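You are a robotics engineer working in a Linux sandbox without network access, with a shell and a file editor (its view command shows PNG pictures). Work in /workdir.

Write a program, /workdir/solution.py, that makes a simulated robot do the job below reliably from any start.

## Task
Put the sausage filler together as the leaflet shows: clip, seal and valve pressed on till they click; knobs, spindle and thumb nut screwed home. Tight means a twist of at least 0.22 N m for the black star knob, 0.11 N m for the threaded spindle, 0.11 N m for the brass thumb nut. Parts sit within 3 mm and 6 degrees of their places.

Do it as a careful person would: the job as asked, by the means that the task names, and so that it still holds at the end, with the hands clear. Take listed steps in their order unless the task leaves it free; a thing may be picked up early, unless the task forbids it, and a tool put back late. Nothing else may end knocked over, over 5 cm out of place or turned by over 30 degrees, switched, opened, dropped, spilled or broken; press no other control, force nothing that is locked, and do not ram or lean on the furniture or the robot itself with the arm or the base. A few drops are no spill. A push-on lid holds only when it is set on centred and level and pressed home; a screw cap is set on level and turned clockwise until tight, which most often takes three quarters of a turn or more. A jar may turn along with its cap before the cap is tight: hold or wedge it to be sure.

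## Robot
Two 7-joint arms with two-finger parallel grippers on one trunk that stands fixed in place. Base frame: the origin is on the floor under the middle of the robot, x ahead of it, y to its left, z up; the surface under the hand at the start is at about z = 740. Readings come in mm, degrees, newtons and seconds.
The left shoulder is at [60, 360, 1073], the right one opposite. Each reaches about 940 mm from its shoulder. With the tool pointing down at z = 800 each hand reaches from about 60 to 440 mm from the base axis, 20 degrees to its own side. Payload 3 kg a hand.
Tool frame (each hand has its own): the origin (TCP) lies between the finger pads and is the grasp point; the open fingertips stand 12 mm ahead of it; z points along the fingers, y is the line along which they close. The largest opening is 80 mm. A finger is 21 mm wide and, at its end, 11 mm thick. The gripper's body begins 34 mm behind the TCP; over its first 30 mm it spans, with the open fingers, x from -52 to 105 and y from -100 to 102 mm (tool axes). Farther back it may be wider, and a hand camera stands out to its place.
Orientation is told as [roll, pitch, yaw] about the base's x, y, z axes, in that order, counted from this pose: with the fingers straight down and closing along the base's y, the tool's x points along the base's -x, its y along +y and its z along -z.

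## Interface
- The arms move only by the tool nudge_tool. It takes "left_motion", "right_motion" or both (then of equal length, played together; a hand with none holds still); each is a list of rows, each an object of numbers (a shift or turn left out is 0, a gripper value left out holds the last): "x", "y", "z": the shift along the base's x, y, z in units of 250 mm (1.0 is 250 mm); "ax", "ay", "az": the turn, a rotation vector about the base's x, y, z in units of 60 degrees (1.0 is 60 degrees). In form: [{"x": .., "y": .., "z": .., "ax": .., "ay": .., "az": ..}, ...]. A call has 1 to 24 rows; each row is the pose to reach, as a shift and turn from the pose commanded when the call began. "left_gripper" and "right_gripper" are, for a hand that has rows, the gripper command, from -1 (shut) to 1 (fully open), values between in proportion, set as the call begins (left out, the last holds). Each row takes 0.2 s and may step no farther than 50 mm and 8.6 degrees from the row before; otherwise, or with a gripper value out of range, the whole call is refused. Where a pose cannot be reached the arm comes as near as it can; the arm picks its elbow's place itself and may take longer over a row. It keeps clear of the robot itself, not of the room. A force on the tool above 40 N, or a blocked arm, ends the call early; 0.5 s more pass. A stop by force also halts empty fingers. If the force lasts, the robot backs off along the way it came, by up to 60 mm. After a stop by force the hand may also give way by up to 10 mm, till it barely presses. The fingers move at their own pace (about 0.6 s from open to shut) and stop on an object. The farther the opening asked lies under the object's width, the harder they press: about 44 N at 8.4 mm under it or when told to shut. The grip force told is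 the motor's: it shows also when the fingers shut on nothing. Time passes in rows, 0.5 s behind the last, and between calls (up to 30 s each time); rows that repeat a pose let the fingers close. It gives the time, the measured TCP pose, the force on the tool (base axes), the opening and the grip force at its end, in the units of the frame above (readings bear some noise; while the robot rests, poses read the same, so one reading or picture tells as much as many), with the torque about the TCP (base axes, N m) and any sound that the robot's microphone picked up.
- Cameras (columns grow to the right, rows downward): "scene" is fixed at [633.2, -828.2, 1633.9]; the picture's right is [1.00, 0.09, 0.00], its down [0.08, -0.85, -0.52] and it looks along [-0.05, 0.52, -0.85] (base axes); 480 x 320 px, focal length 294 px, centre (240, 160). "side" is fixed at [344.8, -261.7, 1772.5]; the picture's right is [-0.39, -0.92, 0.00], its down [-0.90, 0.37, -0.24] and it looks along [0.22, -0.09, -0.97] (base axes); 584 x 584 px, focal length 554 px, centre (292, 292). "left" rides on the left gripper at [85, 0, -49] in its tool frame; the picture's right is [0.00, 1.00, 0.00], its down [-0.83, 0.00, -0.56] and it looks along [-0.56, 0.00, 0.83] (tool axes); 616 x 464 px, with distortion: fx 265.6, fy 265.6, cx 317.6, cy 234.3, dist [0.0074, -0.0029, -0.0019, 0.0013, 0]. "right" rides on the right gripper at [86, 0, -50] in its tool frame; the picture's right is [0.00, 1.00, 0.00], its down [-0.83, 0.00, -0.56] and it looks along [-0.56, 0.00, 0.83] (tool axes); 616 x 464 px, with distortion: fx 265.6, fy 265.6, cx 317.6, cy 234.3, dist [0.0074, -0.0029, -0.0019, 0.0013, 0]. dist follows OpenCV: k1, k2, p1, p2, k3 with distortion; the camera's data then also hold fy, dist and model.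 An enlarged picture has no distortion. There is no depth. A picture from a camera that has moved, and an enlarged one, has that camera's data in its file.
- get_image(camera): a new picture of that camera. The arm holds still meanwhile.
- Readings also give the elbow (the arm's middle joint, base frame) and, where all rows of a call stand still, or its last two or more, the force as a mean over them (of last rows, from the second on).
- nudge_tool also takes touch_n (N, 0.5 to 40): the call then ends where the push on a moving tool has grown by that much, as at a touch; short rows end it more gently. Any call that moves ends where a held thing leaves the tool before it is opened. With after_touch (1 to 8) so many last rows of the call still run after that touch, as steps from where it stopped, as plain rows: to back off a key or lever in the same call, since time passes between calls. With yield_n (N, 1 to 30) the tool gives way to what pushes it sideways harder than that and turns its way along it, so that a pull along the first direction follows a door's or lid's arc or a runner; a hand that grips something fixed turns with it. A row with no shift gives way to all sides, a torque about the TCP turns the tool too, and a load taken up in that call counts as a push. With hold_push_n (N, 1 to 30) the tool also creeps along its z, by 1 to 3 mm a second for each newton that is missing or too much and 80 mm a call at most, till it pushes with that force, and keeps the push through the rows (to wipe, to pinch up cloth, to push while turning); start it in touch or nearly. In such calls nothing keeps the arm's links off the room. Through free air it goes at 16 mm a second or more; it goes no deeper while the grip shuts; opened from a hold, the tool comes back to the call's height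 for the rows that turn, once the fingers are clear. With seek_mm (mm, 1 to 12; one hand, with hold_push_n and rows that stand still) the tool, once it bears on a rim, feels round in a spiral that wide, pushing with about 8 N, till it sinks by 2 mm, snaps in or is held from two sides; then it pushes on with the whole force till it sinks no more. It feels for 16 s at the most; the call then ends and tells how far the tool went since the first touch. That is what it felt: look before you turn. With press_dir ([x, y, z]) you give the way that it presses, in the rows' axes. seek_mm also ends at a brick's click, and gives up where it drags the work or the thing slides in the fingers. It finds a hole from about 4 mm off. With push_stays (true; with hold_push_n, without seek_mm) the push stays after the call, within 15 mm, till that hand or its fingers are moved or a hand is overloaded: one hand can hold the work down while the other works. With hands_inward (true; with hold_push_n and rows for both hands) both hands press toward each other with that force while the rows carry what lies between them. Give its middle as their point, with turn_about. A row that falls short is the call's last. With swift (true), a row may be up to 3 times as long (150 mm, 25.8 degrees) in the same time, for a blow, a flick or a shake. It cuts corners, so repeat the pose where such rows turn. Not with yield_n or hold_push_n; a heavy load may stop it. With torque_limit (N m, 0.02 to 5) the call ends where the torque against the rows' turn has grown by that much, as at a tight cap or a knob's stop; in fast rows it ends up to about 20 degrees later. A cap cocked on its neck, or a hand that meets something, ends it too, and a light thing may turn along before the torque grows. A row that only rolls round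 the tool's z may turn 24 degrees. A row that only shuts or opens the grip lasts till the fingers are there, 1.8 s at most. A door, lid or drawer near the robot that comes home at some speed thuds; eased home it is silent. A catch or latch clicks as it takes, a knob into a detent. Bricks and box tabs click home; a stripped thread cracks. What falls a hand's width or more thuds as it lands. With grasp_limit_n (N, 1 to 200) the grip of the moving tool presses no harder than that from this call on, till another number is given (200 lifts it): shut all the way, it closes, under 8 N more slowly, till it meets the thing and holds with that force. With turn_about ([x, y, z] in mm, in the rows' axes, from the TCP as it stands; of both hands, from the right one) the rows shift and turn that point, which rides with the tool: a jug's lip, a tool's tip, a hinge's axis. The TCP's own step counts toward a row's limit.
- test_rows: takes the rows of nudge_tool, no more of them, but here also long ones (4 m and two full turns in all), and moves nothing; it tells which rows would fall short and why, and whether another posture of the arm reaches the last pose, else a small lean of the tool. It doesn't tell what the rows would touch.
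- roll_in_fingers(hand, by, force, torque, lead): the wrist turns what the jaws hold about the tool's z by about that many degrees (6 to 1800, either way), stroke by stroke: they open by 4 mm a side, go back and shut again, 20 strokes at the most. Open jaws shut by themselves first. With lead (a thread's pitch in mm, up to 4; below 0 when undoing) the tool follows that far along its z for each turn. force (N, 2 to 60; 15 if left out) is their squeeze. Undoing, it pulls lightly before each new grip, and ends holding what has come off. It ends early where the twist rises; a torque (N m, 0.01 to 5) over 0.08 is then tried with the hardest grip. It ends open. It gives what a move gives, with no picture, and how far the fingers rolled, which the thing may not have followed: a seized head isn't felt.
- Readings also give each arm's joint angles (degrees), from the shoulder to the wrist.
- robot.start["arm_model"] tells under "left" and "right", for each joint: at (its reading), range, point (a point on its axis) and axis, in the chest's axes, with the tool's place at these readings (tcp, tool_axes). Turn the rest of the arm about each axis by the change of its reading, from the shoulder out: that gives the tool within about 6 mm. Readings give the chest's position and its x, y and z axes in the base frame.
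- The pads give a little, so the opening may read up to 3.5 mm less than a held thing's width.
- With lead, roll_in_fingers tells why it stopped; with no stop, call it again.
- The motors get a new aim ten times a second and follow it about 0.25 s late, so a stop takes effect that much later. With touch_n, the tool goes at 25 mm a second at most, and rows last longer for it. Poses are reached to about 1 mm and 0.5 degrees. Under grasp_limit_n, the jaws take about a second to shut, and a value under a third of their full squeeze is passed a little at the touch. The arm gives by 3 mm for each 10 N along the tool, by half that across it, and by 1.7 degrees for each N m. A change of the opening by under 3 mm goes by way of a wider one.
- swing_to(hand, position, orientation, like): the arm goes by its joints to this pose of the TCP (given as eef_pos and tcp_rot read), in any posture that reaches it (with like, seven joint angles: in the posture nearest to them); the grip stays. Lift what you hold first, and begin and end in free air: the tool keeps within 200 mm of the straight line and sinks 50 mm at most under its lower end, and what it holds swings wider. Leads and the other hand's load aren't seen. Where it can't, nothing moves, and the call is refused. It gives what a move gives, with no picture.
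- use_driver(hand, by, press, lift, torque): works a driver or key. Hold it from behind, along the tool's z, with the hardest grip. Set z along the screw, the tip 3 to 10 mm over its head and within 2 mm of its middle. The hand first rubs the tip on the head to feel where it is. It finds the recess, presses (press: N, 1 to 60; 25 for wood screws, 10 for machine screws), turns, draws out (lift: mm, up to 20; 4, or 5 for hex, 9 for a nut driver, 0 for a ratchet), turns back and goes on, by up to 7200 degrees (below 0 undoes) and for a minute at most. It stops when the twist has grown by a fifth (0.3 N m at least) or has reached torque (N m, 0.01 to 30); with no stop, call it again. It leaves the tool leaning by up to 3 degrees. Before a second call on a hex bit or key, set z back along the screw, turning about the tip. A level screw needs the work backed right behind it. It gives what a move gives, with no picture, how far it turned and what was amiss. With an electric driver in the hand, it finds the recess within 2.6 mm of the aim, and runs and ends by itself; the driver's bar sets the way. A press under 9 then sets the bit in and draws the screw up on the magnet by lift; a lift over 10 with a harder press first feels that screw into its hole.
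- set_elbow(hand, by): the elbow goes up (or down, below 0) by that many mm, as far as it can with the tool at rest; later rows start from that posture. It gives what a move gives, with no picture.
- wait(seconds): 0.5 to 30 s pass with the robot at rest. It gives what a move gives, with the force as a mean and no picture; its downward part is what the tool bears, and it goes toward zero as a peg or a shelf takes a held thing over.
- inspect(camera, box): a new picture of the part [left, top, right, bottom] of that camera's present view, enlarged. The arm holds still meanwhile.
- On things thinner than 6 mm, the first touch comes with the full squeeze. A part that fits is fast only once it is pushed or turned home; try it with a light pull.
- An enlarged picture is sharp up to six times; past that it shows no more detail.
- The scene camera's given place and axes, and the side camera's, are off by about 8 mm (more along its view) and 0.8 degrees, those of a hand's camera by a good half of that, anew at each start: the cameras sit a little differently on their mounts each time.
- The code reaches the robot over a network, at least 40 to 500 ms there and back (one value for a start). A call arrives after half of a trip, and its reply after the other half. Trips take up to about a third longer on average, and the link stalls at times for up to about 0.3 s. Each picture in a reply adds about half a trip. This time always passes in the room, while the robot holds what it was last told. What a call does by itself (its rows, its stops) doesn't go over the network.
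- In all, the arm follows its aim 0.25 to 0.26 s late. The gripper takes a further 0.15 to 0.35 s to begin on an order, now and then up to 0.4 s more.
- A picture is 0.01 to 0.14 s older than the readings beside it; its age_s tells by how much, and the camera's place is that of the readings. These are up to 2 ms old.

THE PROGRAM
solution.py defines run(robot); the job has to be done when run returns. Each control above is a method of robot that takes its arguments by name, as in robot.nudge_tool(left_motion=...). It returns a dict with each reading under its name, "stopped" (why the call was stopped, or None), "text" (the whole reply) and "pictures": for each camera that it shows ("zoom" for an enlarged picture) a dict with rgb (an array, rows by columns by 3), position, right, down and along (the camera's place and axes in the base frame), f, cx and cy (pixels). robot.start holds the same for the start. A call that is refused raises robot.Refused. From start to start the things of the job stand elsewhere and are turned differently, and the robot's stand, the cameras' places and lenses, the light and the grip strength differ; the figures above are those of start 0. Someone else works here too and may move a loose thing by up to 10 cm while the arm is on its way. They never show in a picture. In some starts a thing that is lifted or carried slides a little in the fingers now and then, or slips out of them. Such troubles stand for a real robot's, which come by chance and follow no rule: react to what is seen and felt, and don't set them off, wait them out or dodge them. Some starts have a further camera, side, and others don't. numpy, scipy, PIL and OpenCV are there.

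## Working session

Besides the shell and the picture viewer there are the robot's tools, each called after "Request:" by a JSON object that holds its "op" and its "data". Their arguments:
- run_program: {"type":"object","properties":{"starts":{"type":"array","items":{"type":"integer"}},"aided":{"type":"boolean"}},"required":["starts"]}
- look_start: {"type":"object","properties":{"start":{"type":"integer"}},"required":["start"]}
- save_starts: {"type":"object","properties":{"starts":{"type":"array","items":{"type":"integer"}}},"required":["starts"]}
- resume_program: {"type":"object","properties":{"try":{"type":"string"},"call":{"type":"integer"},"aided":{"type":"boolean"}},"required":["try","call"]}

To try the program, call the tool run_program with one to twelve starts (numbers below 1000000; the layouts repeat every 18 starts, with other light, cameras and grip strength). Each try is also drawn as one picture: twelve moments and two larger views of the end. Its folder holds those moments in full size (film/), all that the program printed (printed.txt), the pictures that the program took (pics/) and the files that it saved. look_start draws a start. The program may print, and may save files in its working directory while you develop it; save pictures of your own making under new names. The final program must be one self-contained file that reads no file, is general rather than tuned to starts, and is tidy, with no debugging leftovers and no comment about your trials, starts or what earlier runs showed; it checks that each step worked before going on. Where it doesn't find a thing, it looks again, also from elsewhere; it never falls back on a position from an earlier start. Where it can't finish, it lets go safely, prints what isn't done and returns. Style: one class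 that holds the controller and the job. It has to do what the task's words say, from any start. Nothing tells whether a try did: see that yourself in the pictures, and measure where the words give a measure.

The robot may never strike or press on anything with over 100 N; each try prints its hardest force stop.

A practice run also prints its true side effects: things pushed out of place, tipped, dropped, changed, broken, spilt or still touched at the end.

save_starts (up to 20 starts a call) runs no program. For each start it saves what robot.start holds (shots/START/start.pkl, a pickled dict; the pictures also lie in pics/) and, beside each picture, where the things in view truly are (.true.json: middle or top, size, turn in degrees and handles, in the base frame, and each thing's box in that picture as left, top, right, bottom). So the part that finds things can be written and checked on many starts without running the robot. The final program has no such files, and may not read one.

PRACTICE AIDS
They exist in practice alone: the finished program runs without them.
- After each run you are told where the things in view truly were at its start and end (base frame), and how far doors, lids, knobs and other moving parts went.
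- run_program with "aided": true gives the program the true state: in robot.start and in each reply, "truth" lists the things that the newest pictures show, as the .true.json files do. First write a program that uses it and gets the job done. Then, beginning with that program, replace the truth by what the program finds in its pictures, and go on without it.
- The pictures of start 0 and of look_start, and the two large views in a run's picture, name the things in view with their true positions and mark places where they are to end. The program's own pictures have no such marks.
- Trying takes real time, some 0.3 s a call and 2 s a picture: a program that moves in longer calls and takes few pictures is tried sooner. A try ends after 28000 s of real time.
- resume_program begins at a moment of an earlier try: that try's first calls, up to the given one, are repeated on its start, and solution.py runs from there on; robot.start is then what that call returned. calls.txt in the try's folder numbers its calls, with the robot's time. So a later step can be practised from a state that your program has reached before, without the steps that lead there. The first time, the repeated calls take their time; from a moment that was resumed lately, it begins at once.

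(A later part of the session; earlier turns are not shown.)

View /workdir/m.png

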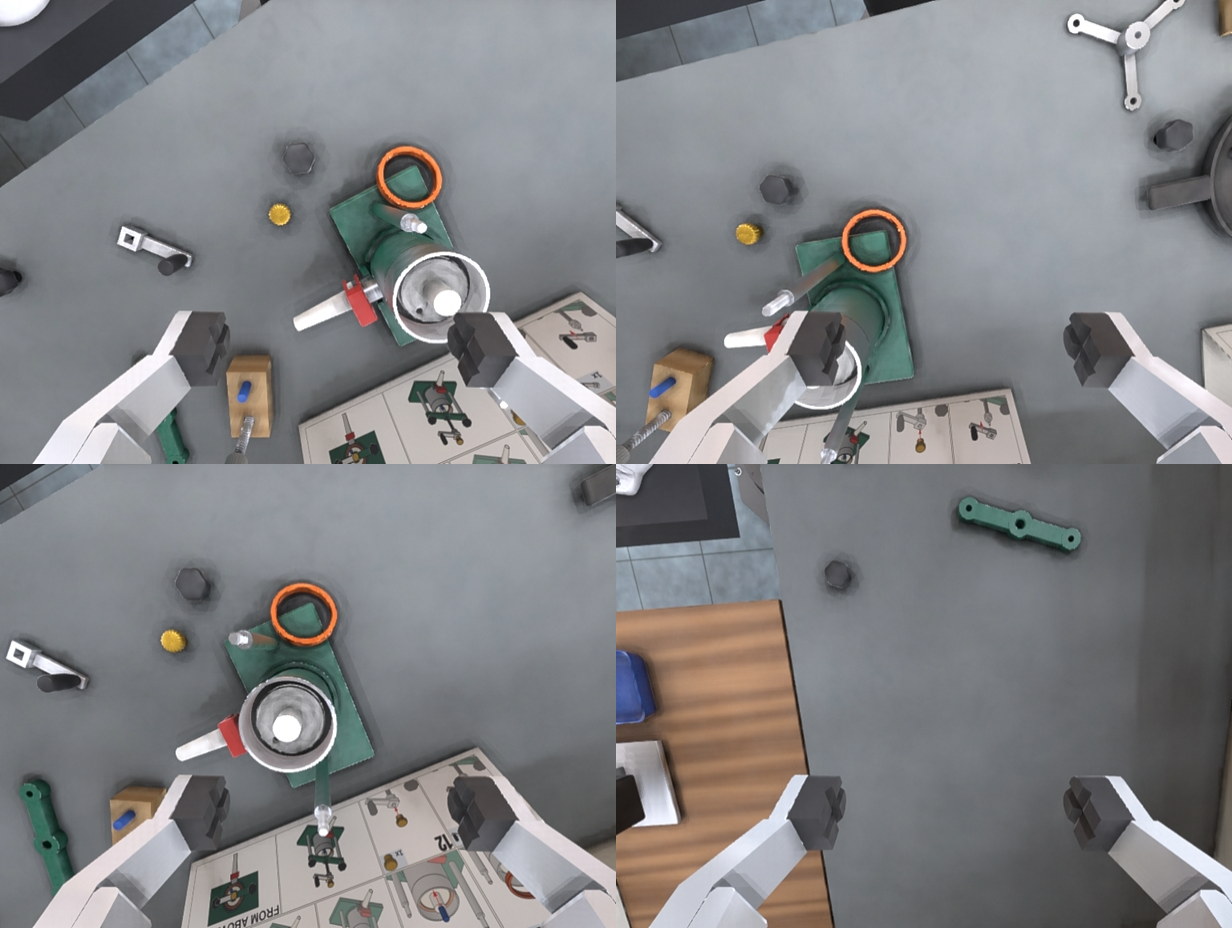

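```bash
cd /workdir; ls; wc -l src/*.py; cat src/a_geometry.py src/b_shapes.py src/c_parts.py
```

```text
__pycache__
a.txt
b.txt
build.sh
corr.pkl
data.py
dev.py
devlib.py
dims.py
dry.py
dump.py
e1.py
e2.py
e3.py
e4.py
e5.py
ed.py
exp.py
h.png
handov.py
job.py
last.sh
lay.py
lay0.pkl
lay1.pkl
lay10.pkl
lay11.pkl
lay12.pkl
lay13.pkl
lay14.pkl
lay15.pkl
lay16.pkl
lay17.pkl
lay2.pkl
lay3.pkl
lay4.pkl
lay5.pkl
lay6.pkl
lay7.pkl
lay8.pkl
lay9.pkl
lg.sh
lying.pkl
m.png
m1.png
m2.png
m3.png
m4.png
map.py
mk.py
mk2.py
mont.py
ov
p1.py
p2.py
p3.py
p4.py
pics
rep.py
runs
sec.sh
shots
sol_flip.py
sol_full.py
sol_shove.py
sol_survey.py
sol_topple.py
solution.py
sq.sh
src
src_v1
src_v2
src_v3
src_v4
src_v5
start0
t1.py
t10.py
t11.py
t12.py
t13.py
t14.py
t15.py
t16.py
t17.py
t18.py
t19.py
t2.py
t20.py
t21.py
t3.py
t4.py
t5.py
t6.py
t7.py
t8.py
t9.py
t_base.py
t_cal.py
t_cal2.py
t_grip.py
t_he.py
t_pad.py
t_rep.py
tl.sh
tune.py
vis.py
vw.py
   156 src/a_geometry.py
    67 src/b_shapes.py
   106 src/c_parts.py
   211 src/d_vision.py
   208 src/e_finding.py
   187 src/f_planning.py
   563 src/g_job.py
   232 src/h_plans.py
   468 src/i_handling.py
  2198 total
"""Puts the sausage filler together in the order of its leaflet.

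Every part is found by fitting its known shape to pictures of the hand cameras.  Lengths are in mm and
angles in degrees; a pose is a 4 x 4 matrix in the robot's base frame unless said otherwise.
"""
import heapq
import itertools
from contextlib import contextmanager, suppress
from types import SimpleNamespace as Record

import cv2
import numpy as np
from numpy.linalg import inv, norm
from scipy.spatial import ConvexHull, KDTree
from scipy.spatial.transform import Rotation

cv2.setNumThreads(1)


# ---------------------------------------------------------------------------------------------- poses

def pose(place=(0, 0, 0), turn=(0, 0, 0)):
    T = np.eye(4)
    T[:3, :3] = Rotation.from_rotvec(turn, degrees=True).as_matrix()
    T[:3, 3] = place
    return T


def shift(x=0.0, y=0.0, z=0.0):
    T = np.eye(4)
    T[:3, 3] = x, y, z
    return T


def spin(angle):
    return pose(turn=(0, 0, angle))


def pitch(angle):
    return pose(turn=(0, angle, 0))


def apply(T, points):
    return np.asarray(points, float) @ T[:3, :3].T + T[:3, 3]


def turn_of(T):
    return Rotation.from_matrix(T[:3, :3]).as_rotvec(degrees=True)


def wrap(angle):
    return (angle + 180) % 360 - 180


def yaw_of(T):
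    """The share of a pose's rotation that goes about z."""
    return np.degrees(np.arctan2(T[1, 0] - T[0, 1], T[0, 0] + T[1, 1]))


def tilt_of(T):
    return np.degrees(np.arccos(np.clip(T[2, 2], -1, 1)))


def bearing(vector):
    return np.degrees(np.arctan2(vector[1], vector[0]))


def gap(A, B):
    return norm(A[:3, 3] - B[:3, 3])


def angle_between(A, B):
    return norm(turn_of(A @ inv(B)))


def lattice(*axes):
    return np.stack(np.meshgrid(*axes, indexing="ij"), -1).reshape(-1, len(axes)).astype(float)


def span(low, high, step):
    return np.linspace(low, high, int(np.ceil((high - low) / step)) + 1)


UP = np.array([0.0, 0.0, 1.0])
DOWN = pitch(180)  # the tool with its fingers straight down


# --------------------------------------------------------------------------------------------- shapes

def loft(rings, closed=False):
    """A skin over rings of points, each counter-clockwise, listed from the bottom up the outside."""
    rings = np.asarray(rings, float)
    count, n, _ = rings.shape
    vertices, faces = rings.reshape(-1, 3), []
    j = np.arange(n)
    k = (j + 1) % n
    for i in range(count if closed else count - 1):
        a, b = i * n, (i + 1) % count * n
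        faces += [np.c_[a + j, a + k, b + k], np.c_[a + j, b + k, b + j]]
    if not closed:
        vertices = np.vstack([vertices, rings[0].mean(0), rings[-1].mean(0)])
        top, hub = (count - 1) * n, np.full(n, count * n)
        faces += [np.c_[k, j, hub], np.c_[top + j, top + k, hub + 1]]
    return vertices, np.vstack(faces)


def lathe(profile, at=np.eye(4), closed=False, lobes=0.0):
    """A turned piece from its (radius, height) profile; lobes is the relative depth of six dents."""
    n = 36 if lobes or max(r for r, _ in profile) > 20 else 20
    a = np.arange(n) * 2 * np.pi / n
    scale = (1 + 3.3 / n ** 2) * (1 - lobes * (1 + np.cos(6 * a)) / 2)
    rings = [np.c_[r * scale * np.cos(a), r * scale * np.sin(a), np.full(n, z)] for r, z in profile]
    vertices, faces = loft(rings, closed)
    return apply(at, vertices), faces


def rod(radius, low, high, at=np.eye(4), bevel=0.0):
    top = [(radius, high - bevel), (radius - bevel, high)] if bevel else [(radius, high)]
    return lathe([(radius, low)] + top, at)


def tube(outer, inner, low, high, at=np.eye(4)):
    return lathe([(outer, low), (outer, high), (inner, high), (inner, low)], at, closed=True)


def oblong(xs, ys, z):
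    (x0, x1), (y0, y1) = sorted(xs), sorted(ys)
    return [(x0, y0, z), (x1, y0, z), (x1, y1, z), (x0, y1, z)]


def square(half, z):
    return oblong((-half, half), (-half, half), z)


def box(xs, ys, zs):
    return loft([oblong(xs, ys, z) for z in zs])


def solid(*pieces):
    """A rigid shape made of closed pieces, with its faces, its edges and a cloud of points on them."""
    starts = np.cumsum([0] + [len(v) for v, _ in pieces])
    vertices = np.vstack([v for v, _ in pieces])
    faces = np.vstack([f + start for (_, f), start in zip(pieces, starts)])
    corners = vertices[faces]
    normals = np.cross(corners[:, 1] - corners[:, 0], corners[:, 2] - corners[:, 0])
    normals /= norm(normals, axis=1, keepdims=True).clip(1e-12)
    halves = np.sort(np.concatenate([faces[:, [0, 1]], faces[:, [1, 2]], faces[:, [2, 0]]]), axis=1)
    order = np.lexsort(halves.T)
    edges, sides = halves[order[::2]], (order % len(faces)).reshape(-1, 2)
    cloud = np.vstack([np.linspace(a, b, int(norm(b - a) / 6) + 2) for a, b in vertices[edges]])
    cloud = cloud[np.unique(np.round(cloud / 6), axis=0, return_index=True)[1]]
    bend = (normals[sides[:, 0]] * normals[sides[:, 1]]).sum(1)
    real = bend < 0.99999
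    return Record(pieces=[v for v, _ in pieces], vertices=vertices, faces=faces, normals=normals, cloud=cloud,
                  levels=(normals * corners[:, 0]).sum(1), edges=edges[real], sides=sides[real],
                  sharp=bend[real] < 0.5)


def rested(shape, T):
    """A shape turned as at T, with its middle over the origin and its lowest point at that level."""
    points = apply(T, shape.vertices)
    return shift(*-(points.min(0) + points.max(0))[:2] / 2, -points[:, 2].min()) @ T


def postures(shape, turned):
    """The ways in which a shape can lie on something level.  turned: it looks the same all round its z."""
    planes, middle, found = ConvexHull(shape.vertices).equations, shape.cloud.mean(0), []
    heights = -planes @ (*middle, 1)
    feet = middle + heights[:, None] * planes[:, :3]
    stable = (feet @ planes[:, :3].T + planes[:, 3]).max(1) < 0.8
    for down in planes[stable][heights[stable].argsort(), :3]:
        T = pitch(np.degrees(np.arccos(-down[2].clip(-1, 1)))) @ spin(0 if turned else -bearing(down))
        if all(T[2, :3] @ other[2, :3] < (0.98 if turned else 0.9) for other in found):
            found.append(rested(shape, T))
    return found


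OUTLET = pose((0, 0, 21.5), (90, 0, 0))  # the barrel's outlet, with z pointing out of it
FLANGE = 66.0                            # from the barrel's axis to the face of its flange
POST = 75.0                              # from the base's middle to each post
HOLE = 22.5                              # from the piston's axis to the valve's hole
SIDES = (1, -1)
CRANK_ARM = (loft([square(12, 0), square(12, 13.5), square(5.4, 13.5), square(5.4, 0)], closed=True),
             box((12, 76), (-8, 8), (0, 6)))
CRANK_HANDLE = lathe([(6.5, 6), (9.7, 18), (9.7, 43.5), (8.2, 45)], shift(66))
PLATE = loft([oblong((cut - 100, 100 - cut), (cut - 51, 62 - cut), z)
              for cut, z in ((1.6, 6.5), (0, 8.1), (0, 18.4), (1.6, 20))])
RING = loft([apply(spin(angle), [(41.7, 0, 19), (41.7, 0, 28), (48.2, 0, 28), (48.2, 0, 19)])
             for angle in span(-55, 235, 12)])

SHAPES = dict(
    base=solid(PLATE, RING, *[rod(6.9, 20, 134.3, shift(s * POST)) for s in SIDES],
               *[rod(3.9, 134.3, 157.8, shift(s * POST), 0.7) for s in SIDES],
               *[box((s * 14.6, s * 20.7), (-49.6, -43.2), (20, 48)) for s in SIDES]),
    barrel=solid(lathe([(40.5, 0), (40.5, 100), (37.7, 100), (37.7, 70)]), rod(13.2, 37, 61.8, OUTLET),
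                 lathe([(16.8, 61.8), (16.8, FLANGE), (10.8, FLANGE), (10.8, 61.9)], OUTLET)),
    nozzle=solid(lathe([(8.7, -23), (10.2, -21), (10.2, 0)]), rod(16.8, 0, 5), lathe([(11.4, 5), (7.9, 80)])),
    clip=solid(box((-18.9, 18.9), (-9, 9), (32, 48)),
               *[box((s * 14, s * 18.9), (t * 5.8, t * 9), (0, 32)) for s in SIDES for t in SIDES]),
    piston=solid(rod(36.7, 0, 6), rod(30.7, 6, 15, bevel=1.2), rod(11, 15, 40, bevel=0.5),
                 rod(3.1, 14.9, 15.1, shift(HOLE))),
    seal=solid(tube(36.7, 31.2, 0, 9)),
    valve=solid(rod(3, 0, 8), rod(6, 8, 30, bevel=0.6)),
    bridge=solid(tube(16.7, 6.5, 0, 14), *[tube(13.3, 4.6, 0, 14, shift(s * POST)) for s in SIDES],
                 *[box((s * 12, s * 67), (-10.3, 10.3), (0, 13.98)) for s in SIDES]),
    knob=solid(rod(8.5, 0, 12), lathe([(16.1, 12), (17.6, 13.5), (17.6, 24.5), (16.1, 26)], lobes=0.107)),
    spindle=solid(rod(5.3, 0, 79), rod(11.8, 79, 95.3), loft([square(5, 95.3), square(5, 103), square(3.5, 106)]),
                  rod(3, 106, 117.5, bevel=0.6)),
    crank=solid(*CRANK_ARM, CRANK_HANDLE),
    nut=solid(rod(8.3, 0, 13), rod(12, 13, 22, bevel=1.2)),
    block=solid(box((-25, 25), (-48, 48), (0, 34))))
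LOOK_ALIKE = solid((SHAPES["knob"].vertices * (0.935, 0.935, 1), SHAPES["knob"].faces))  # another kit's knob

FINGER = solid(box((-10, 10), (-0.3, 16.5), (-7, 12)),
               loft([oblong((-12, 12), ys, z) for ys, z in (((8, 38), -45), ((17, 30), -25), ((7, 17.5), -7))]))
PALM = solid(loft([oblong((-half, half), (-104, 104), z) for half, z in ((34, -100), (34, -52), (22, -35))]),
             rod(55, -260, -100))
CAMERA = (85.5, 0, -49.5)  # its place in the tool's frame
CAMERA_ARM = solid(box((25, 108), (-17, 17), (-90, -48)))


def hand_bodies(tool, opening):
    return [(PALM, tool)] + [(FINGER, tool @ spin(a) @ shift(y=opening / 2)) for a in (0, 180)]


# ---------------------------------------------------------------------------------------------- parts

def part(shape, colours, parent=None, seat=None, **more):
    """What the job knows of a part.

    colours: the shapes by whose colour it is found.  parent, seat: its place in the leaflet.
    repeat: the turn about its z that leaves it looking the same, 0 if any does.  entry, stop: how far from
    its seat it first meets the filler and how far from it a light push leaves it; play: how much farther
    that may seem; press: the push in N that takes it home from there.  mark: the point that tells its turn.
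    upright: it is seated with the tool straight down.  margin: the room that the fingers need at its seat.
    waists: where it can be squeezed however it lies.
    wiggle: the step by which other turns are tried if it does not go in.  sags: how it may tip in its seat.
    """
    colours = [(colours, SHAPES[shape])] if isinstance(colours, str) else colours
    usual = dict(repeat=360, rest=np.eye(4), stop=0, play=3.5, press=0, clicks=False, thread=None, mark=None,
                 upright=False, margin=-1, waists=(), wiggle=0, sags=(0,))
    return Record(shape=SHAPES[shape], colours=colours, parent=parent, seat=seat, **{**usual, **more})


def grips(frame, turns, width, opening, leans=(0, 12, -12, 24, -24, 35, -35), low=False, **more):
    """The tool's poses on a part, with the jaws' width on it, their opening before and their release after.

    low: the part is so flat that a leaning tool must stand higher, to keep its fingertips off the table.
    handicap: how much worse it is than the usual grip.  seats: it is firm enough to seat the part.
    """
    usual = dict(width=width, opening=opening, release=width + 11, handicap=0, seats=True, turning=False)
    lifts = [low * (-apply(pitch(abs(lean)), (10.5, 0, -12))[2] - 12) for lean in leans]
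    return [Record(pose=spin(a) @ frame @ shift(z=lift) @ spin(b) @ pitch(lean) @ DOWN, **{**usual, **more})
            for lean, lift in zip(leans, lifts) for a in turns for b in (0, 180)]


def waist(frame, turns, width, most=180):
    """A place at which the fingers can take a part while leaning by up to so many degrees from the frame's z."""
    return [Record(frame=frame @ spin(a), width=width, leans=range(-most, most + 1, 6)) for a in turns]


def thread(lead, limit, torque):
    """A thread's pitch, the twist in N m that ends running it down, and the twist that tightens it."""
    return Record(lead=lead, limit=limit, torque=torque)


HALF_ROUND, ALL_ROUND = range(0, 180, 15), range(0, 360, 15)
MAKESHIFT = dict(handicap=3, seats=False)
KNOB = dict(repeat=60, entry=10, stop=7, play=2.2, upright=True, thread=thread(1.25, 0.15, 0.38),
            waists=waist(shift(z=19), HALF_ROUND, 33.7) + waist(shift(z=-4.5), HALF_ROUND, 16.6),
            grips=grips(shift(z=22), (30, 90, 150), 33.7, 54, release=48)
            + grips(shift(z=22), (0, 60, 120), 33, 54, (0, 15, -15, 30, -30), **MAKESHIFT))
PARTS = {
    "base": part("base", "green", grips=grips(shift(z=129), (0, 45, 90, 135), 13.4, 34, (0, -12, -22))),
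    "block": part("block", "wood"),
    "barrel": part(
        "barrel", [("meat", solid(rod(36, 70, 100)))], "base", shift(z=20), entry=22, mark=(0, -60, 30),
        waists=[place for a in ALL_ROUND for place in waist(spin(a) @ shift(0, 38.5, 93), (0,), 5, 48)],
        grips=grips(shift(0, 39.1, 91), ALL_ROUND, 3.6, 24)),
    "nozzle": part(
        "nozzle", "white", "barrel", OUTLET @ shift(z=FLANGE), repeat=0, entry=23, play=2, press=7,
        rest=shift(z=16.7) @ pitch(96.8),
        grips=grips(shift(z=35) @ pitch(-90) @ shift(z=2.8), (0,), 19.3, 42, (0, -7, 12, -20, 25, -32), True)
        + grips(shift(z=55) @ pitch(-90) @ shift(z=5), (0,), 17.5, 40, (-7, 12, -25), True, **MAKESHIFT)
        + grips(shift(z=-12) @ pitch(-90), (0,), 20, 42, (-7, 12, -25), **MAKESHIFT)),
    "clip": part(
        "clip", "red", "barrel", shift(0, -FLANGE, 8), repeat=180, entry=31, play=0.8, press=20, clicks=True,
        waists=waist(shift(z=38), (90,), 37.4) + waist(shift(z=8), (90,), 37.4) + waist(shift(z=40), (0,), 17.5),
        grips=grips(shift(z=42), (90,), 37.4, 56, (0, 18, -18, 25, -25, 33, -33))
        + grips(shift(z=42), (0,), 17.5, 38, **MAKESHIFT)),
    "piston": part(
        "piston", "white", "barrel", shift(z=70) @ spin(-60), entry=30, mark=(HOLE, 0, 15),
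        waists=waist(shift(z=3), HALF_ROUND, 72.6), grips=grips(shift(z=34), HALF_ROUND, 20.6, 40)),
    "seal": part(
        "seal", "orange", "piston", shift(z=6), repeat=0, entry=24, stop=20, play=7, clicks=True, upright=True,
        margin=-5, grips=grips(shift(z=16), HALF_ROUND, 72.6, 80, (0,), release=80)
        + grips(shift(0, 34, 14), range(0, 360, 30), 5.2, 26, (0, 15, -15, 28, -28), **MAKESHIFT)),
    "valve": part(
        "valve", "blue", "piston", shift(HOLE, 0, 7), repeat=0, entry=8, play=0.8, press=20, clicks=True,
        margin=1, waists=waist(shift(z=8), HALF_ROUND, 11),
        grips=grips(shift(2, 0, 36), ALL_ROUND, 10.5, 28, (0, 10, -10, 18, -18, 26, -26), release=17)),
    "bridge": part(
        "bridge", "green", "base", shift(z=134), repeat=180, entry=24, wiggle=1.1, sags=(0, 8, -8),
        waists=[place for x in (40, -40) for roll, width in ((0, 20), (90, 13.5))
                for place in waist(pose((x, 0, 7), (roll, 0, 0)), (0,), width)],
        grips=grips(shift(z=14), (0,), 32.5, 54, low=True)
        + grips(shift(z=14), (18, -18), 32.5, 54, low=True, handicap=1)
        + grips(shift(32, 0, 14), (0, 180), 20, 42, low=True, handicap=2)
        + grips(shift(48, 0, 14), (0, 180), 20, 42, low=True, **MAKESHIFT)
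        + [grip for a in (0, 25, -25)
           for grip in grips(shift(POST, 0, 14) @ spin(a), (0, 180), 26, 48, (0,), handicap=6, seats=False)]),
    "knob 1": part("knob", "black", "base", shift(POST, 0, 148), **KNOB),
    "knob 2": part("knob", "black", "base", shift(-POST, 0, 148), **KNOB),
    "spindle": part(
        "spindle", [], "base", shift(z=130), repeat=90, entry=18, stop=12, play=4.8, thread=thread(3, 0.08, 0.18),
        mark=(0, 0, 101), waists=waist(shift(z=52), HALF_ROUND, 11.5),
        grips=grips(shift(z=91), HALF_ROUND, 22.7, 42, release=38)),
    "crank": part(
        "crank", [("white", solid(*CRANK_ARM)), ("black", solid(CRANK_HANDLE))], "spindle", shift(z=95.3),
        entry=23, wiggle=5, sags=(7,),
        waists=waist(shift(66, 0, 32), HALF_ROUND, 18.6) + waist(shift(42, 0, 3), (0,), 15.5),
        grips=grips(shift(z=14), (0,), 23.4, 46, low=True)
        + [grip for a in range(0, 180, 30) for grip in grips(shift(66, 0, 38) @ spin(a), (0,), 18.6, 40, **MAKESHIFT)]),
    "nut": part(
        "nut", "brass", "spindle", shift(z=108.7), repeat=0, entry=9, stop=6, play=2.2, upright=True,
        thread=thread(1, 0.08, 0.18), grips=grips(shift(z=21), HALF_ROUND, 24.1, 42, release=38),
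        waists=waist(shift(z=17), HALF_ROUND, 24.1) + waist(shift(z=-5), HALF_ROUND, 16.2))}
STEPS = [name for name, spec in PARTS.items() if spec.parent]
IN_BLOCK = dict(valve=shift(0, -30, 26), spindle=shift(0, 22, 4))
```

```bash
cd /workdir; cat src/d_vision.py src/e_finding.py
```

```text
# --------------------------------------------------------------------------------------------- vision
# A body is a pair of a shape and its pose.  A view is a picture with its camera and the gripper's bodies.

def camera_pose(picture):
    T = shift(*picture["position"])
    T[:3, :3] = Rotation.from_matrix(np.c_[picture["right"], picture["down"], picture["along"]]).as_matrix()
    return T


def make_view(picture, camera, gripper):
    rgb = np.asarray(picture["rgb"], np.uint8)
    return Record(rgb=rgb, f=picture["f"], centre=np.array([picture["cx"], picture["cy"]], float),
                  size=np.array(rgb.shape[1::-1]), pose=camera, gripper=gripper,
                  gain=115 / max(40, float(np.percentile(rgb[::4, ::4], 60))), cache={})


def seen_from(view, camera):
    return Record(**{**vars(view), "pose": camera})


def to_pixels(view, seen):
    return seen[..., :2] / seen[..., 2:].clip(1e-3) * view.f + view.centre


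def project(view, points):
    return to_pixels(view, apply(inv(view.pose), points))


def pixels_per_mm(view, point):
    return view.f / max(apply(inv(view.pose), point)[2], 20)


def smoothed(view, blur):
    if blur not in view.cache:
        view.cache[blur] = cv2.GaussianBlur(view.rgb.astype(np.float32) * view.gain, (0, 0), blur)
    return view.cache[blur]


def sample(image, pixels, border=cv2.BORDER_REPLICATE):
    pixels = (pixels - 0.5).astype(np.float32)
    return cv2.remap(image, pixels[..., 0], pixels[..., 1], cv2.INTER_LINEAR, borderMode=border)


def front_faces(view, shape, T):
    """A body's vertices as the camera sees them, and which of its faces look toward it."""
    M = inv(view.pose) @ T
    return apply(M, shape.vertices), shape.normals @ (-M[:3, 3] @ M[:3, :3]) > shape.levels


def silhouette(view, bodies, grow=0):
    mask = np.zeros(view.rgb.shape[:2], np.uint8)
    for shape, T in bodies:
        seen, front = front_faces(view, shape, T)
        faces = shape.faces[front & (seen[shape.faces, 2].min(1) > 2)]
        for corners in (to_pixels(view, seen[faces]).clip(-9000, 9000) - 0.5).round().astype(np.int32):
            cv2.fillConvexPoly(mask, corners, 1)
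    return cv2.dilate(mask, disc(grow)) > 0


def disc(radius):
    return cv2.getStructuringElement(cv2.MORPH_ELLIPSE, (2 * int(radius) + 1,) * 2)


def hidden(view, points, bodies):
    """Which points, given in the camera's frame, lie behind one of the bodies."""
    pixels, covered = to_pixels(view, points), np.zeros(len(points), bool)
    if not len(points):
        return covered
    for shape, T in bodies:
        seen, front = front_faces(view, shape, T)
        faces = shape.faces[front & (seen[shape.faces, 2].min(1) > 2)]
        corners = to_pixels(view, seen)[faces]
        low, high = corners.min(1), corners.max(1)
        near = (high > pixels.min(0)).all(1) & (low < pixels.max(0)).all(1)
        faces, corners, low, high = faces[near], corners[near], low[near], high[near]
        u, v = pixels[:, :1], pixels[:, 1:]
        i, k = np.nonzero((u > low[:, 0]) & (u < high[:, 0]) & (v > low[:, 1]) & (v < high[:, 1]))
        spokes = corners[k] - pixels[i, None]
        a, b = spokes[:, [1, 2, 0]], spokes[:, [2, 0, 1]]
        shares = a[..., 0] * b[..., 1] - a[..., 1] * b[..., 0]
        shares /= shares.sum(1, keepdims=True) + 1e-9
        nearer = (shares / seen[faces[k], 2]).sum(1) * (points[i, 2] - 0.5) > 1
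        covered[i[(shares.min(1) > 0) & nearer]] = True
    return covered


def outline(view, bodies, others=(), step=5.0):
    """Points on the bodies' visible edges, their normals in the picture, and which are on a contour."""
    ends, contours = [], []
    for shape, T in bodies:
        seen, front = front_faces(view, shape, T)
        left, right = front[shape.sides].T
        drawn = ((left != right) | (shape.sharp & left)) & (seen[shape.edges, 2].min(1) > 10)
        ends.append(seen[shape.edges[drawn]])
        contours.append((left != right)[drawn])
    ends, contours = np.concatenate(ends), np.concatenate(contours)
    along = np.diff(to_pixels(view, ends), axis=1)[:, 0]
    lengths = norm(along, axis=1).clip(1e-6)
    run = np.cumsum(lengths.clip(max=1500))
    marks = np.arange(step / 2, run[-1] if len(run) else 0, step)
    k = np.searchsorted(run, marks)
    share = ((run[k] - marks) / lengths[k].clip(max=1500))[:, None]
    points = ends[k, 0] * share + ends[k, 1] * (1 - share)
    pixels = to_pixels(view, points)
    shown = (pixels > 4).all(1) & (pixels < view.size - 4).all(1)
    shown[shown] = ~hidden(view, points[shown], [*bodies, *others, *view.gripper])
    k = k[shown]
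    return apply(view.pose, points[shown]), along[k, ::-1] * (1, -1) / lengths[k, None], contours[k]


def nearest_edges(view, pixels, normals, reach):
    """How far along each normal the likeliest edge of the picture lies, and how strong it is."""
    steps = np.arange(-reach - 2, reach + 2.1)
    image = smoothed(view, 1.5 if reach > 8 else 1.0 if view.f > 400 else 0.6)
    profile = sample(image, pixels[:, None] + normals[:, None] * steps[:, None])
    slope = norm(profile[:, 2:] - profile[:, :-2], axis=2) / 2
    before, here, after = slope[:, :-2], slope[:, 1:-1], slope[:, 2:]
    peak = (here >= before) & (here > after)
    at = np.arange(len(pixels)), (np.sqrt(here) * peak * np.exp(-0.7 * (steps[2:-2] / reach) ** 2)).argmax(1)
    fine = 0.5 * (before[at] - after[at]) / np.minimum(before[at] - 2 * here[at] + after[at], -1e-6)
    return steps[2:-2][at[1]] + fine * peak[at], here[at] * peak[at]


def fit(views, bodies, frame, slack, reaches, others=(), camera_slack=(1e-4,) * 6):
    """Moves the bodies as one until their edges lie on those of the pictures.

    slack tells how far they are likely to be off, along and about the axes of frame.  Each of the reaches
    is one round that looks for edges within that many mm.  Gives the motion, the camera's correction, the
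    share of the contour that each view bears out, on average, and how many of its points were in sight.
    """
    stiffness = 1 / np.r_[np.maximum(slack, 1e-4), camera_slack, [0.25] * 3 * len(views)] ** 2
    x = np.zeros(len(stiffness))
    for reach in reaches:
        motion = frame @ pose(x[:3], x[3:6]) @ inv(frame)
        moved = [(shape, motion @ T) for shape, T in bodies]
        pivot = (motion @ frame)[:3, 3]
        system, pull, found = np.diag(stiffness), -stiffness * x, []
        for i, given in enumerate(views):
            own = np.arange(12 + 3 * i, 15 + 3 * i)
            view = seen_from(given, given.pose @ pose(x[6:9] + x[own], x[9:12]))
            points, normals, contour = outline(view, moved, others, 5.0 if view.f > 400 else 3.0)
            if len(points) < 5:
                continue
            seen = apply(inv(view.pose), points)
            scale = view.f / np.median(seen[:, 2])
            window = int(np.clip(reach * scale, 2, 40))
            offsets, strength = nearest_edges(view, to_pixels(view, seen), normals, window)
            a = np.c_[normals, -(normals * seen[:, :2]).sum(1) / seen[:, 2]] * view.f / seen[:, 2:]
            b = a @ view.pose[:3, :3].T
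            rates = np.c_[b @ frame[:3, :3], np.radians(np.cross(points - pivot, b)) @ frame[:3, :3],
                          -a, -np.radians(np.cross(seen, a)), -a]
            weights = np.minimum(strength / 8, 1) ** 2 / (1 + (offsets / max(window / 3, 0.8)) ** 2) ** 2
            weights *= np.where(contour, 1, 0.4) / max(1.5, 0.6 * scale) ** 2
            used = np.r_[:12, own]
            system[np.ix_(used, used)] += rates.T @ (rates * weights[:, None])
            pull[used] += rates.T @ (weights * offsets)
            found.append(((abs(offsets) < max(1.2, 0.7 * scale)) & (strength > 2.5))[contour])
        x += np.linalg.solve(system, pull)
    says = [min(len(hits), 40) for hits in found]
    quality = sum(say * hits.mean() for say, hits in zip(says, found) if say) / max(sum(says), 12)
    return Record(motion=frame @ pose(x[:3], x[3:6]) @ inv(frame), camera=pose(x[6:9], x[9:12]),
                  quality=quality, count=sum(map(len, found)))


def edge_maps(view, tolerance):
    """For eight directions, how clearly the picture has an edge across it within tolerance pixels."""
    key = "edges", tolerance
    if key not in view.cache:
        image = smoothed(view, 1.2 if view.f > 400 else 0.7)
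        across, down = (cv2.Sobel(image, cv2.CV_32F, *order, scale=1 / 8) for order in ((1, 0), (0, 1)))
        xx, xy, yy = ((p * q).sum(2) for p, q in ((across, across), (across, down), (down, down)))
        slopes = [np.sqrt(abs(xx * c * c + 2 * xy * c * s + yy * s * s))
                  for c, s in zip(np.cos(np.arange(8) * np.pi / 8), np.sin(np.arange(8) * np.pi / 8))]
        clear = [(slopes[k] - 1.5 * slopes[k - 4]).clip(0) for k in range(8)]
        view.cache[key] = np.stack([cv2.dilate((255 * c / (c + 6)).astype(np.uint8), disc(tolerance)) for c in clear])
    return view.cache[key]


def search(views, shape, poses, shifts, tolerance, others=()):
    """The pose, out of all poses with all shifts, whose edges the pictures bear out best, and its score."""
    best, best_score = poses[0], -np.inf
    for T in poses:
        scores = np.zeros(len(shifts))
        middle = apply(T, shape.cloud.mean(0))
        for view in views:
            scale = pixels_per_mm(view, middle)
            step = max(2.5, 3 * scale)
            points, normals, contour = outline(view, [(shape, T)], others, step)
            way = np.round(np.arctan2(normals[:, 1], normals[:, 0]) * 8 / np.pi).astype(int) % 8
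            pixels = to_pixels(view, apply(inv(view.pose), points) + (shifts @ view.pose[:3, :3])[:, None])
            u, v = np.moveaxis(pixels.clip(0, view.size - 1).astype(int), -1, 0)
            clear = edge_maps(view, int(np.clip(round(tolerance * scale), 1, 9)))[way, v, u]
            scores += (clear / 255 - 0.33) @ np.where(contour, 1, 0.5) * step / scale
        if scores.max() > best_score:
            best, best_score = shift(*shifts[scores.argmax()]) @ T, scores.max()
    return best, best_score


def refit(views, shape, expected, poses, shifts, frame, slack, others, lead=0.12):
    """Fits a shape where it is expected, unless one of the poses with a shift fits better by that lead."""
    def fitted(T):
        found = fit(views, [(shape, T)], frame, slack, (4, 3, 2, 1.2, 1, 1), others)
        return Record(pose=found.motion @ T, quality=found.quality)

    near = fitted(expected)
    if near.quality > 1 - 1.7 * lead:
        return near
    far = fitted(search(views, shape, poses, shifts, 1.5, others)[0])
    return far if far.quality > near.quality + lead else near


# ------------------------------------------------------------------------------- finding on the table
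# A colour is a range of log(red / green), log(blue / green) and log(brightness), each less the table's.

COLOURS = dict(table=((-0.06, -0.06, -0.2), (0.06, 0.06, 0.2)), grey=((-0.07, -0.07, -0.5), (0.07, 0.07, 0.2)),
               white=((-0.1, -0.12, 0.2), (0.12, 0.1, 9)), black=((-0.1, -0.1, -9), (0.12, 0.12, -0.2)),
               green=((-2, -0.4, -9), (-0.15, 0.05, 9)), red=((0.55, -0.28, -9), (3, 0.2, 9)),
               orange=((0.26, -1, -9), (1.2, -0.17, 9)), brass=((-0.05, -3, -9), (0.42, -0.5, 9)),
               wood=((0.1, -0.46, -9), (0.32, -0.17, 9)), meat=((0.16, -0.16, -9), (0.55, 0.1, 9)),
               blue=((-2, 0.25, -9), (0, 3, 9)))
CELL = 2.5
XS, YS = np.arange(150, 1150, CELL), np.arange(-1000, 520, CELL)


def table_tones(view):
    """The picture in the terms of COLOURS; the table is what has the commonest hue."""
    if "tones" not in view.cache:
        r, g, b = cv2.split(np.log(cv2.GaussianBlur(view.rgb.astype(np.float32), (0, 0), 0.7) + 8))
        tones = np.dstack([r - g, b - g, (r + g + b) / 3])
        view.cache["clear"] = ~silhouette(view, view.gripper, 4)
        small, clear = tones[2::4, 2::4], view.cache["clear"][2::4, 2::4]
        counts, reds, blues = np.histogram2d(*small[clear][:, :2].T, bins=np.arange(-0.3, 0.3, 0.01))
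        i, j = np.unravel_index(cv2.GaussianBlur(counts, (0, 0), 1.5).argmax(), counts.shape)
        plain = clear & (norm(small[..., :2] - (reds[i] + 0.005, blues[j] + 0.005), axis=2) < 0.045)
        level = np.ones_like(small) * np.median(small[plain], axis=0)
        for band in (0.25, 0.2, 0.15, 0.15):
            weight = (clear & (abs(small - level) < (0.04, 0.04, band)).all(2))[..., None].astype(np.float32)
            sums = cv2.GaussianBlur(np.dstack([small * weight, weight]), (0, 0), 7)
            level = (sums[..., :3] + 0.02 * level) / (sums[..., 3:] + 0.02)
        view.cache["tones"] = tones - cv2.resize(level, tuple(view.size))
    return view.cache["tones"]


def colour_map(views, colour, height):
    """For each cell of a level plane, the share of the views that see this colour there, and their number."""
    hits, seen = np.zeros((2, len(XS), len(YS)), np.float32)
    for view in views:
        shown = cv2.inRange(table_tones(view), *COLOURS[colour]) > 0
        layers = np.dstack([shown & view.cache["clear"], view.cache["clear"]]).astype(np.float32)
        M = inv(view.pose) @ shift(XS[0], YS[0], height)
        lens = np.c_[np.eye(3)[:, :2] * view.f, [*(view.centre - 0.5), 1]]
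        flat = cv2.warpPerspective(layers, lens @ (M[:3, [1, 0, 3]] * (CELL, CELL, 1)), (len(YS), len(XS)),
                                   flags=cv2.INTER_LINEAR | cv2.WARP_INVERSE_MAP)
        hits += flat[..., 0]
        seen += flat[..., 1]
    return hits / seen.clip(1), seen


def footprint(shape, T, size, origin):
    """The cells that a body covers, on a grid of that size whose first cell lies at origin."""
    mask = np.zeros(size, np.uint8)
    cells = (apply(T, shape.vertices)[:, :2] - origin) / CELL
    for corners in cells[shape.faces][..., ::-1].round().astype(np.int32):
        cv2.fillConvexPoly(mask, corners, 1)
    return mask


def ground_of(bodies):
    """The map's cells that the bodies cover."""
    size = len(XS), len(YS)
    return np.max([np.zeros(size, np.uint8)] + [footprint(*body, size, (XS[0], YS[0])) for body in bodies], axis=0)


def sightings(views, patches, table, allowed, count):
    """The likeliest placings of coloured bodies on the table, as seen from above, with their scores."""
    if not patches:
        return []
    clouds = [apply(T, shape.cloud) for _, shape, T in patches]
    maps = [colour_map(views, colour, table + min(0.85 * z.max(), np.percentile(z, 30) + 25))[0]
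            for (colour, _, _), z in zip(patches, (cloud[:, 2] for cloud in clouds))]
    around = 0.5 * colour_map(views, "grey", table)[0] - 0.7 * maps[0]
    half = int(norm(np.vstack(clouds)[:, :2], axis=1).max() / CELL) + 8
    best, yaws = np.full(around.shape, -9, np.float32), np.zeros(around.shape)
    for yaw in range(0, 360, 10) if np.ptp(np.ptp(clouds[0][:, :2], axis=0)) > 5 else [0]:
        masks = [footprint(shape, spin(yaw) @ T, (2 * half + 1,) * 2, -half * CELL) for _, shape, T in patches]
        ring = cv2.dilate(np.max(masks, 0), disc(6)) - cv2.dilate(np.max(masks, 0), disc(1))
        score = np.mean([cv2.filter2D(own, -1, mask / mask.sum()) for own, mask in zip(maps, masks)], 0)
        score += cv2.filter2D(around, -1, ring / ring.sum())
        yaws[score > best] = yaw
        best = np.maximum(best, score)
    best[~allowed] = -9
    found = []
    for _ in range(count):
        i, j = np.unravel_index(best.argmax(), best.shape)
        found.append((float(best[i, j]), shift(XS[i], YS[j], table) @ spin(yaws[i, j])))
        cv2.circle(best, (int(j), int(i)), max(12, half - 8), -9, -1)
    return found


def table_top(views, table):
    """The cells of the table's top, whose front edge is straight."""
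    share, _ = colour_map(views, "table", table)
    sure = cv2.morphologyEx((share > 0.7).astype(np.uint8), cv2.MORPH_OPEN, disc(3))
    _, labels, stats, _ = cv2.connectedComponentsWithStats(sure)
    largest = (labels == 1 + stats[1:, cv2.CC_STAT_AREA].argmax()).astype(np.uint8)
    columns = np.nonzero(largest.any(0))[0]
    front = largest.argmax(0)[columns]
    slope = np.median((front[80:] - front[:-80]) / (columns[80:] - columns[:-80]))
    largest[np.arange(len(XS))[:, None] < slope * np.arange(len(YS)) + np.median(front - slope * columns)] = 0
    return cv2.fillConvexPoly(np.zeros_like(sure), cv2.convexHull(cv2.findNonZero(largest)), 1) > 0


def strangers(views, bodies, table, top):
    """Points on top of whatever else is on the table.  Wide things are taken to rise like the leaflet."""
    for view in views:
        table_tones(view)
    masked = [Record(**{**vars(view), "cache": {"tones": view.cache["tones"],
                                                "clear": view.cache["clear"] & ~silhouette(view, bodies, 8)}})
              for view in views]
    share, seen = colour_map(masked, "table", table)
    taken = cv2.morphologyEx((top & (seen > 0.9) & (share < 0.4)).astype(np.uint8), cv2.MORPH_OPEN, disc(1))
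    wide = cv2.morphologyEx(cv2.morphologyEx(taken, cv2.MORPH_CLOSE, disc(4)), cv2.MORPH_OPEN, disc(8))
    taken[cv2.dilate(ground_of(bodies), disc(14)) > 0] = 0
    depth = np.cumsum(wide, axis=0, dtype=int)
    depth -= np.maximum.accumulate(depth * (wide == 0), axis=0)
    i, j = np.nonzero((taken | wide)[::3, ::3])
    return np.c_[XS[3 * i], YS[3 * j], table + np.minimum(30 + 1.4 * CELL * depth[3 * i, 3 * j], 280)]


def cells_of(points):
    """The map's cells under the points, ready to index it."""
    cells = ((np.asarray(points)[..., :2] - (XS[0], YS[0])) / CELL).round().astype(int)
    return tuple(np.moveaxis(cells.clip(0, (len(XS) - 1, len(YS) - 1)), -1, 0))


def about(point, angle):
    """The turn about the upright through a point."""
    return shift(*point) @ spin(angle) @ shift(*-np.asarray(point))


def in_sight(views, point):
    """The views that show a point, nearest first."""
    def shows(view):
        seen = apply(inv(view.pose), [point])
        return (abs(to_pixels(view, seen) - view.size / 2) < view.size / 2 - 8).all() and seen[0, 2] > 20 \
            and not hidden(view, seen, view.gripper)[0]
    return sorted(filter(shows, views), key=lambda view: norm(view.pose[:3, 3] - point))


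def locate(views, shape, guess, reach, swing, others=()):
    """Fits a shape that rests on something level, within reach mm and swing degrees of the guess."""
    points = apply(guess, shape.cloud)
    views = in_sight(views, points.mean(0))[:4]
    if not views:
        return Record(pose=guess, quality=0.0)
    step = max(1.0, reach / 8)
    angles = span(-swing, swing, np.degrees(5 * max(step, 1.5) / np.ptp(points[:, :2], axis=0).max()))
    shifts = lattice(span(-reach, reach, step), span(-reach, reach, step), [0])
    T, _ = search(views, shape, [about(points.mean(0), a) @ guess for a in angles], shifts, step, others)
    found = fit(views, [(shape, T)], shift(*T[:3, 3]), (4, 4, 0, 0, 0, min(swing, 8)),
                (3 * step, 2 * step, 2, 1.5, 1, 1), others)
    return Record(pose=found.motion @ T, quality=found.quality)


def locate_fallen(views, name, place, others):
    """Fits a part that lies near a place in whatever posture."""
    spec, fits = PARTS[name], []
    for rest in postures(spec.shape, spec.repeat <= 90 or name == "piston"):
        tilted = 5 < tilt_of(rest) < 175
        T = locate(views, spec.shape, shift(*place) @ rest, 24, 180 if tilted else spec.repeat / 2, others).pose
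        found = fit(views, [(spec.shape, T)], shift(*apply(T, spec.shape.cloud.mean(0))),
                    (2, 2, 1, 3, 3, 3) if tilted else (2, 2, 0, 0, 0, 3), (3, 2, 1.2, 1), others)
        T, score = search(views, spec.shape, [found.motion @ T], np.zeros((1, 3)), 0.7, others)
        fits.append(Record(pose=T, quality=found.quality, score=score))
    best = max(fits, key=lambda found: found.quality * (found.score + 30))
    if name == "bridge":
        best.pose = max((best.pose, best.pose @ shift(z=14) @ pitch(180)), key=lambda T: countersinks(views, T))
    return best


def countersinks(views, T):
    """How well the bridge's countersinks are borne out: the middle one is on top, the outer ones underneath."""
    rims = [(0, 14, 8.3)] if T[2, 2] > 0 else [(side * POST, 0, 6.4) for side in SIDES]
    shifts = lattice(span(-1, 1, 0.5), span(-1, 1, 0.5), [0])
    return np.mean([search(views, solid(rod(radius, -0.05, 0.05)), [T @ shift(x, 0, z)], shifts, 0.4)[1] / radius
                    for x, z, radius in rims])


def clusters(points, radius, count):
    """The middles of the densest heaps of points, as seen from above."""
    middles, points = [], points[:, :2]
    while len(points) and len(middles) < count:
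        near = norm(points[:, None] - points, axis=2) < radius
        middles.append(points[near[near.sum(1).argmax()]].mean(0))
        points = points[norm(points - middles[-1], axis=1) > 1.3 * radius]
    return middles


def align_camera(views, shape, guess):
    """The camera's correction and the pose of a thing that stands on the table, from views all round it."""
    middle, rates, shifts, yaws = apply(guess, shape.cloud.mean(0)), [np.eye(5) / 15], [np.zeros(5)], []
    for view in views:
        seen = locate([view], shape, guess, 30, 5).pose
        ray = middle - view.pose[:3, 3]
        rates.append(np.c_[np.eye(2), np.c_[-np.eye(2), ray[:2] / ray[2]] @ view.pose[:3, :3]] / 2)
        shifts.append((seen - guess)[:2, 3] / 2)
        yaws.append(yaw_of(seen @ inv(guess)))
    rates, shifts, weights = np.vstack(rates), np.concatenate(shifts), 1
    for _ in range(6):
        x = np.linalg.lstsq((rates.T * weights).T, shifts * weights, rcond=None)[0]
        weights = 1 / np.sqrt(1 + (rates @ x - shifts) ** 2)
    T, camera = shift(*x[:2]) @ about(guess[:3, 3], np.median(yaws)) @ guess, shift(*x[2:])
    for reaches in ((10, 8, 6, 5, 4), (4, 3, 2, 1.5, 1.5)):
        moved = [seen_from(view, view.pose @ camera) for view in views]
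        found = fit(moved, [(shape, T)], shift(*T[:3, 3]), (8, 8, 0, 0, 0, 3), reaches, (), (4, 4, 8, 0.5, 0.5, 0.5))
        T, camera = found.motion @ T, camera @ found.camera
    return Record(pose=T, camera=camera, quality=found.quality)
```

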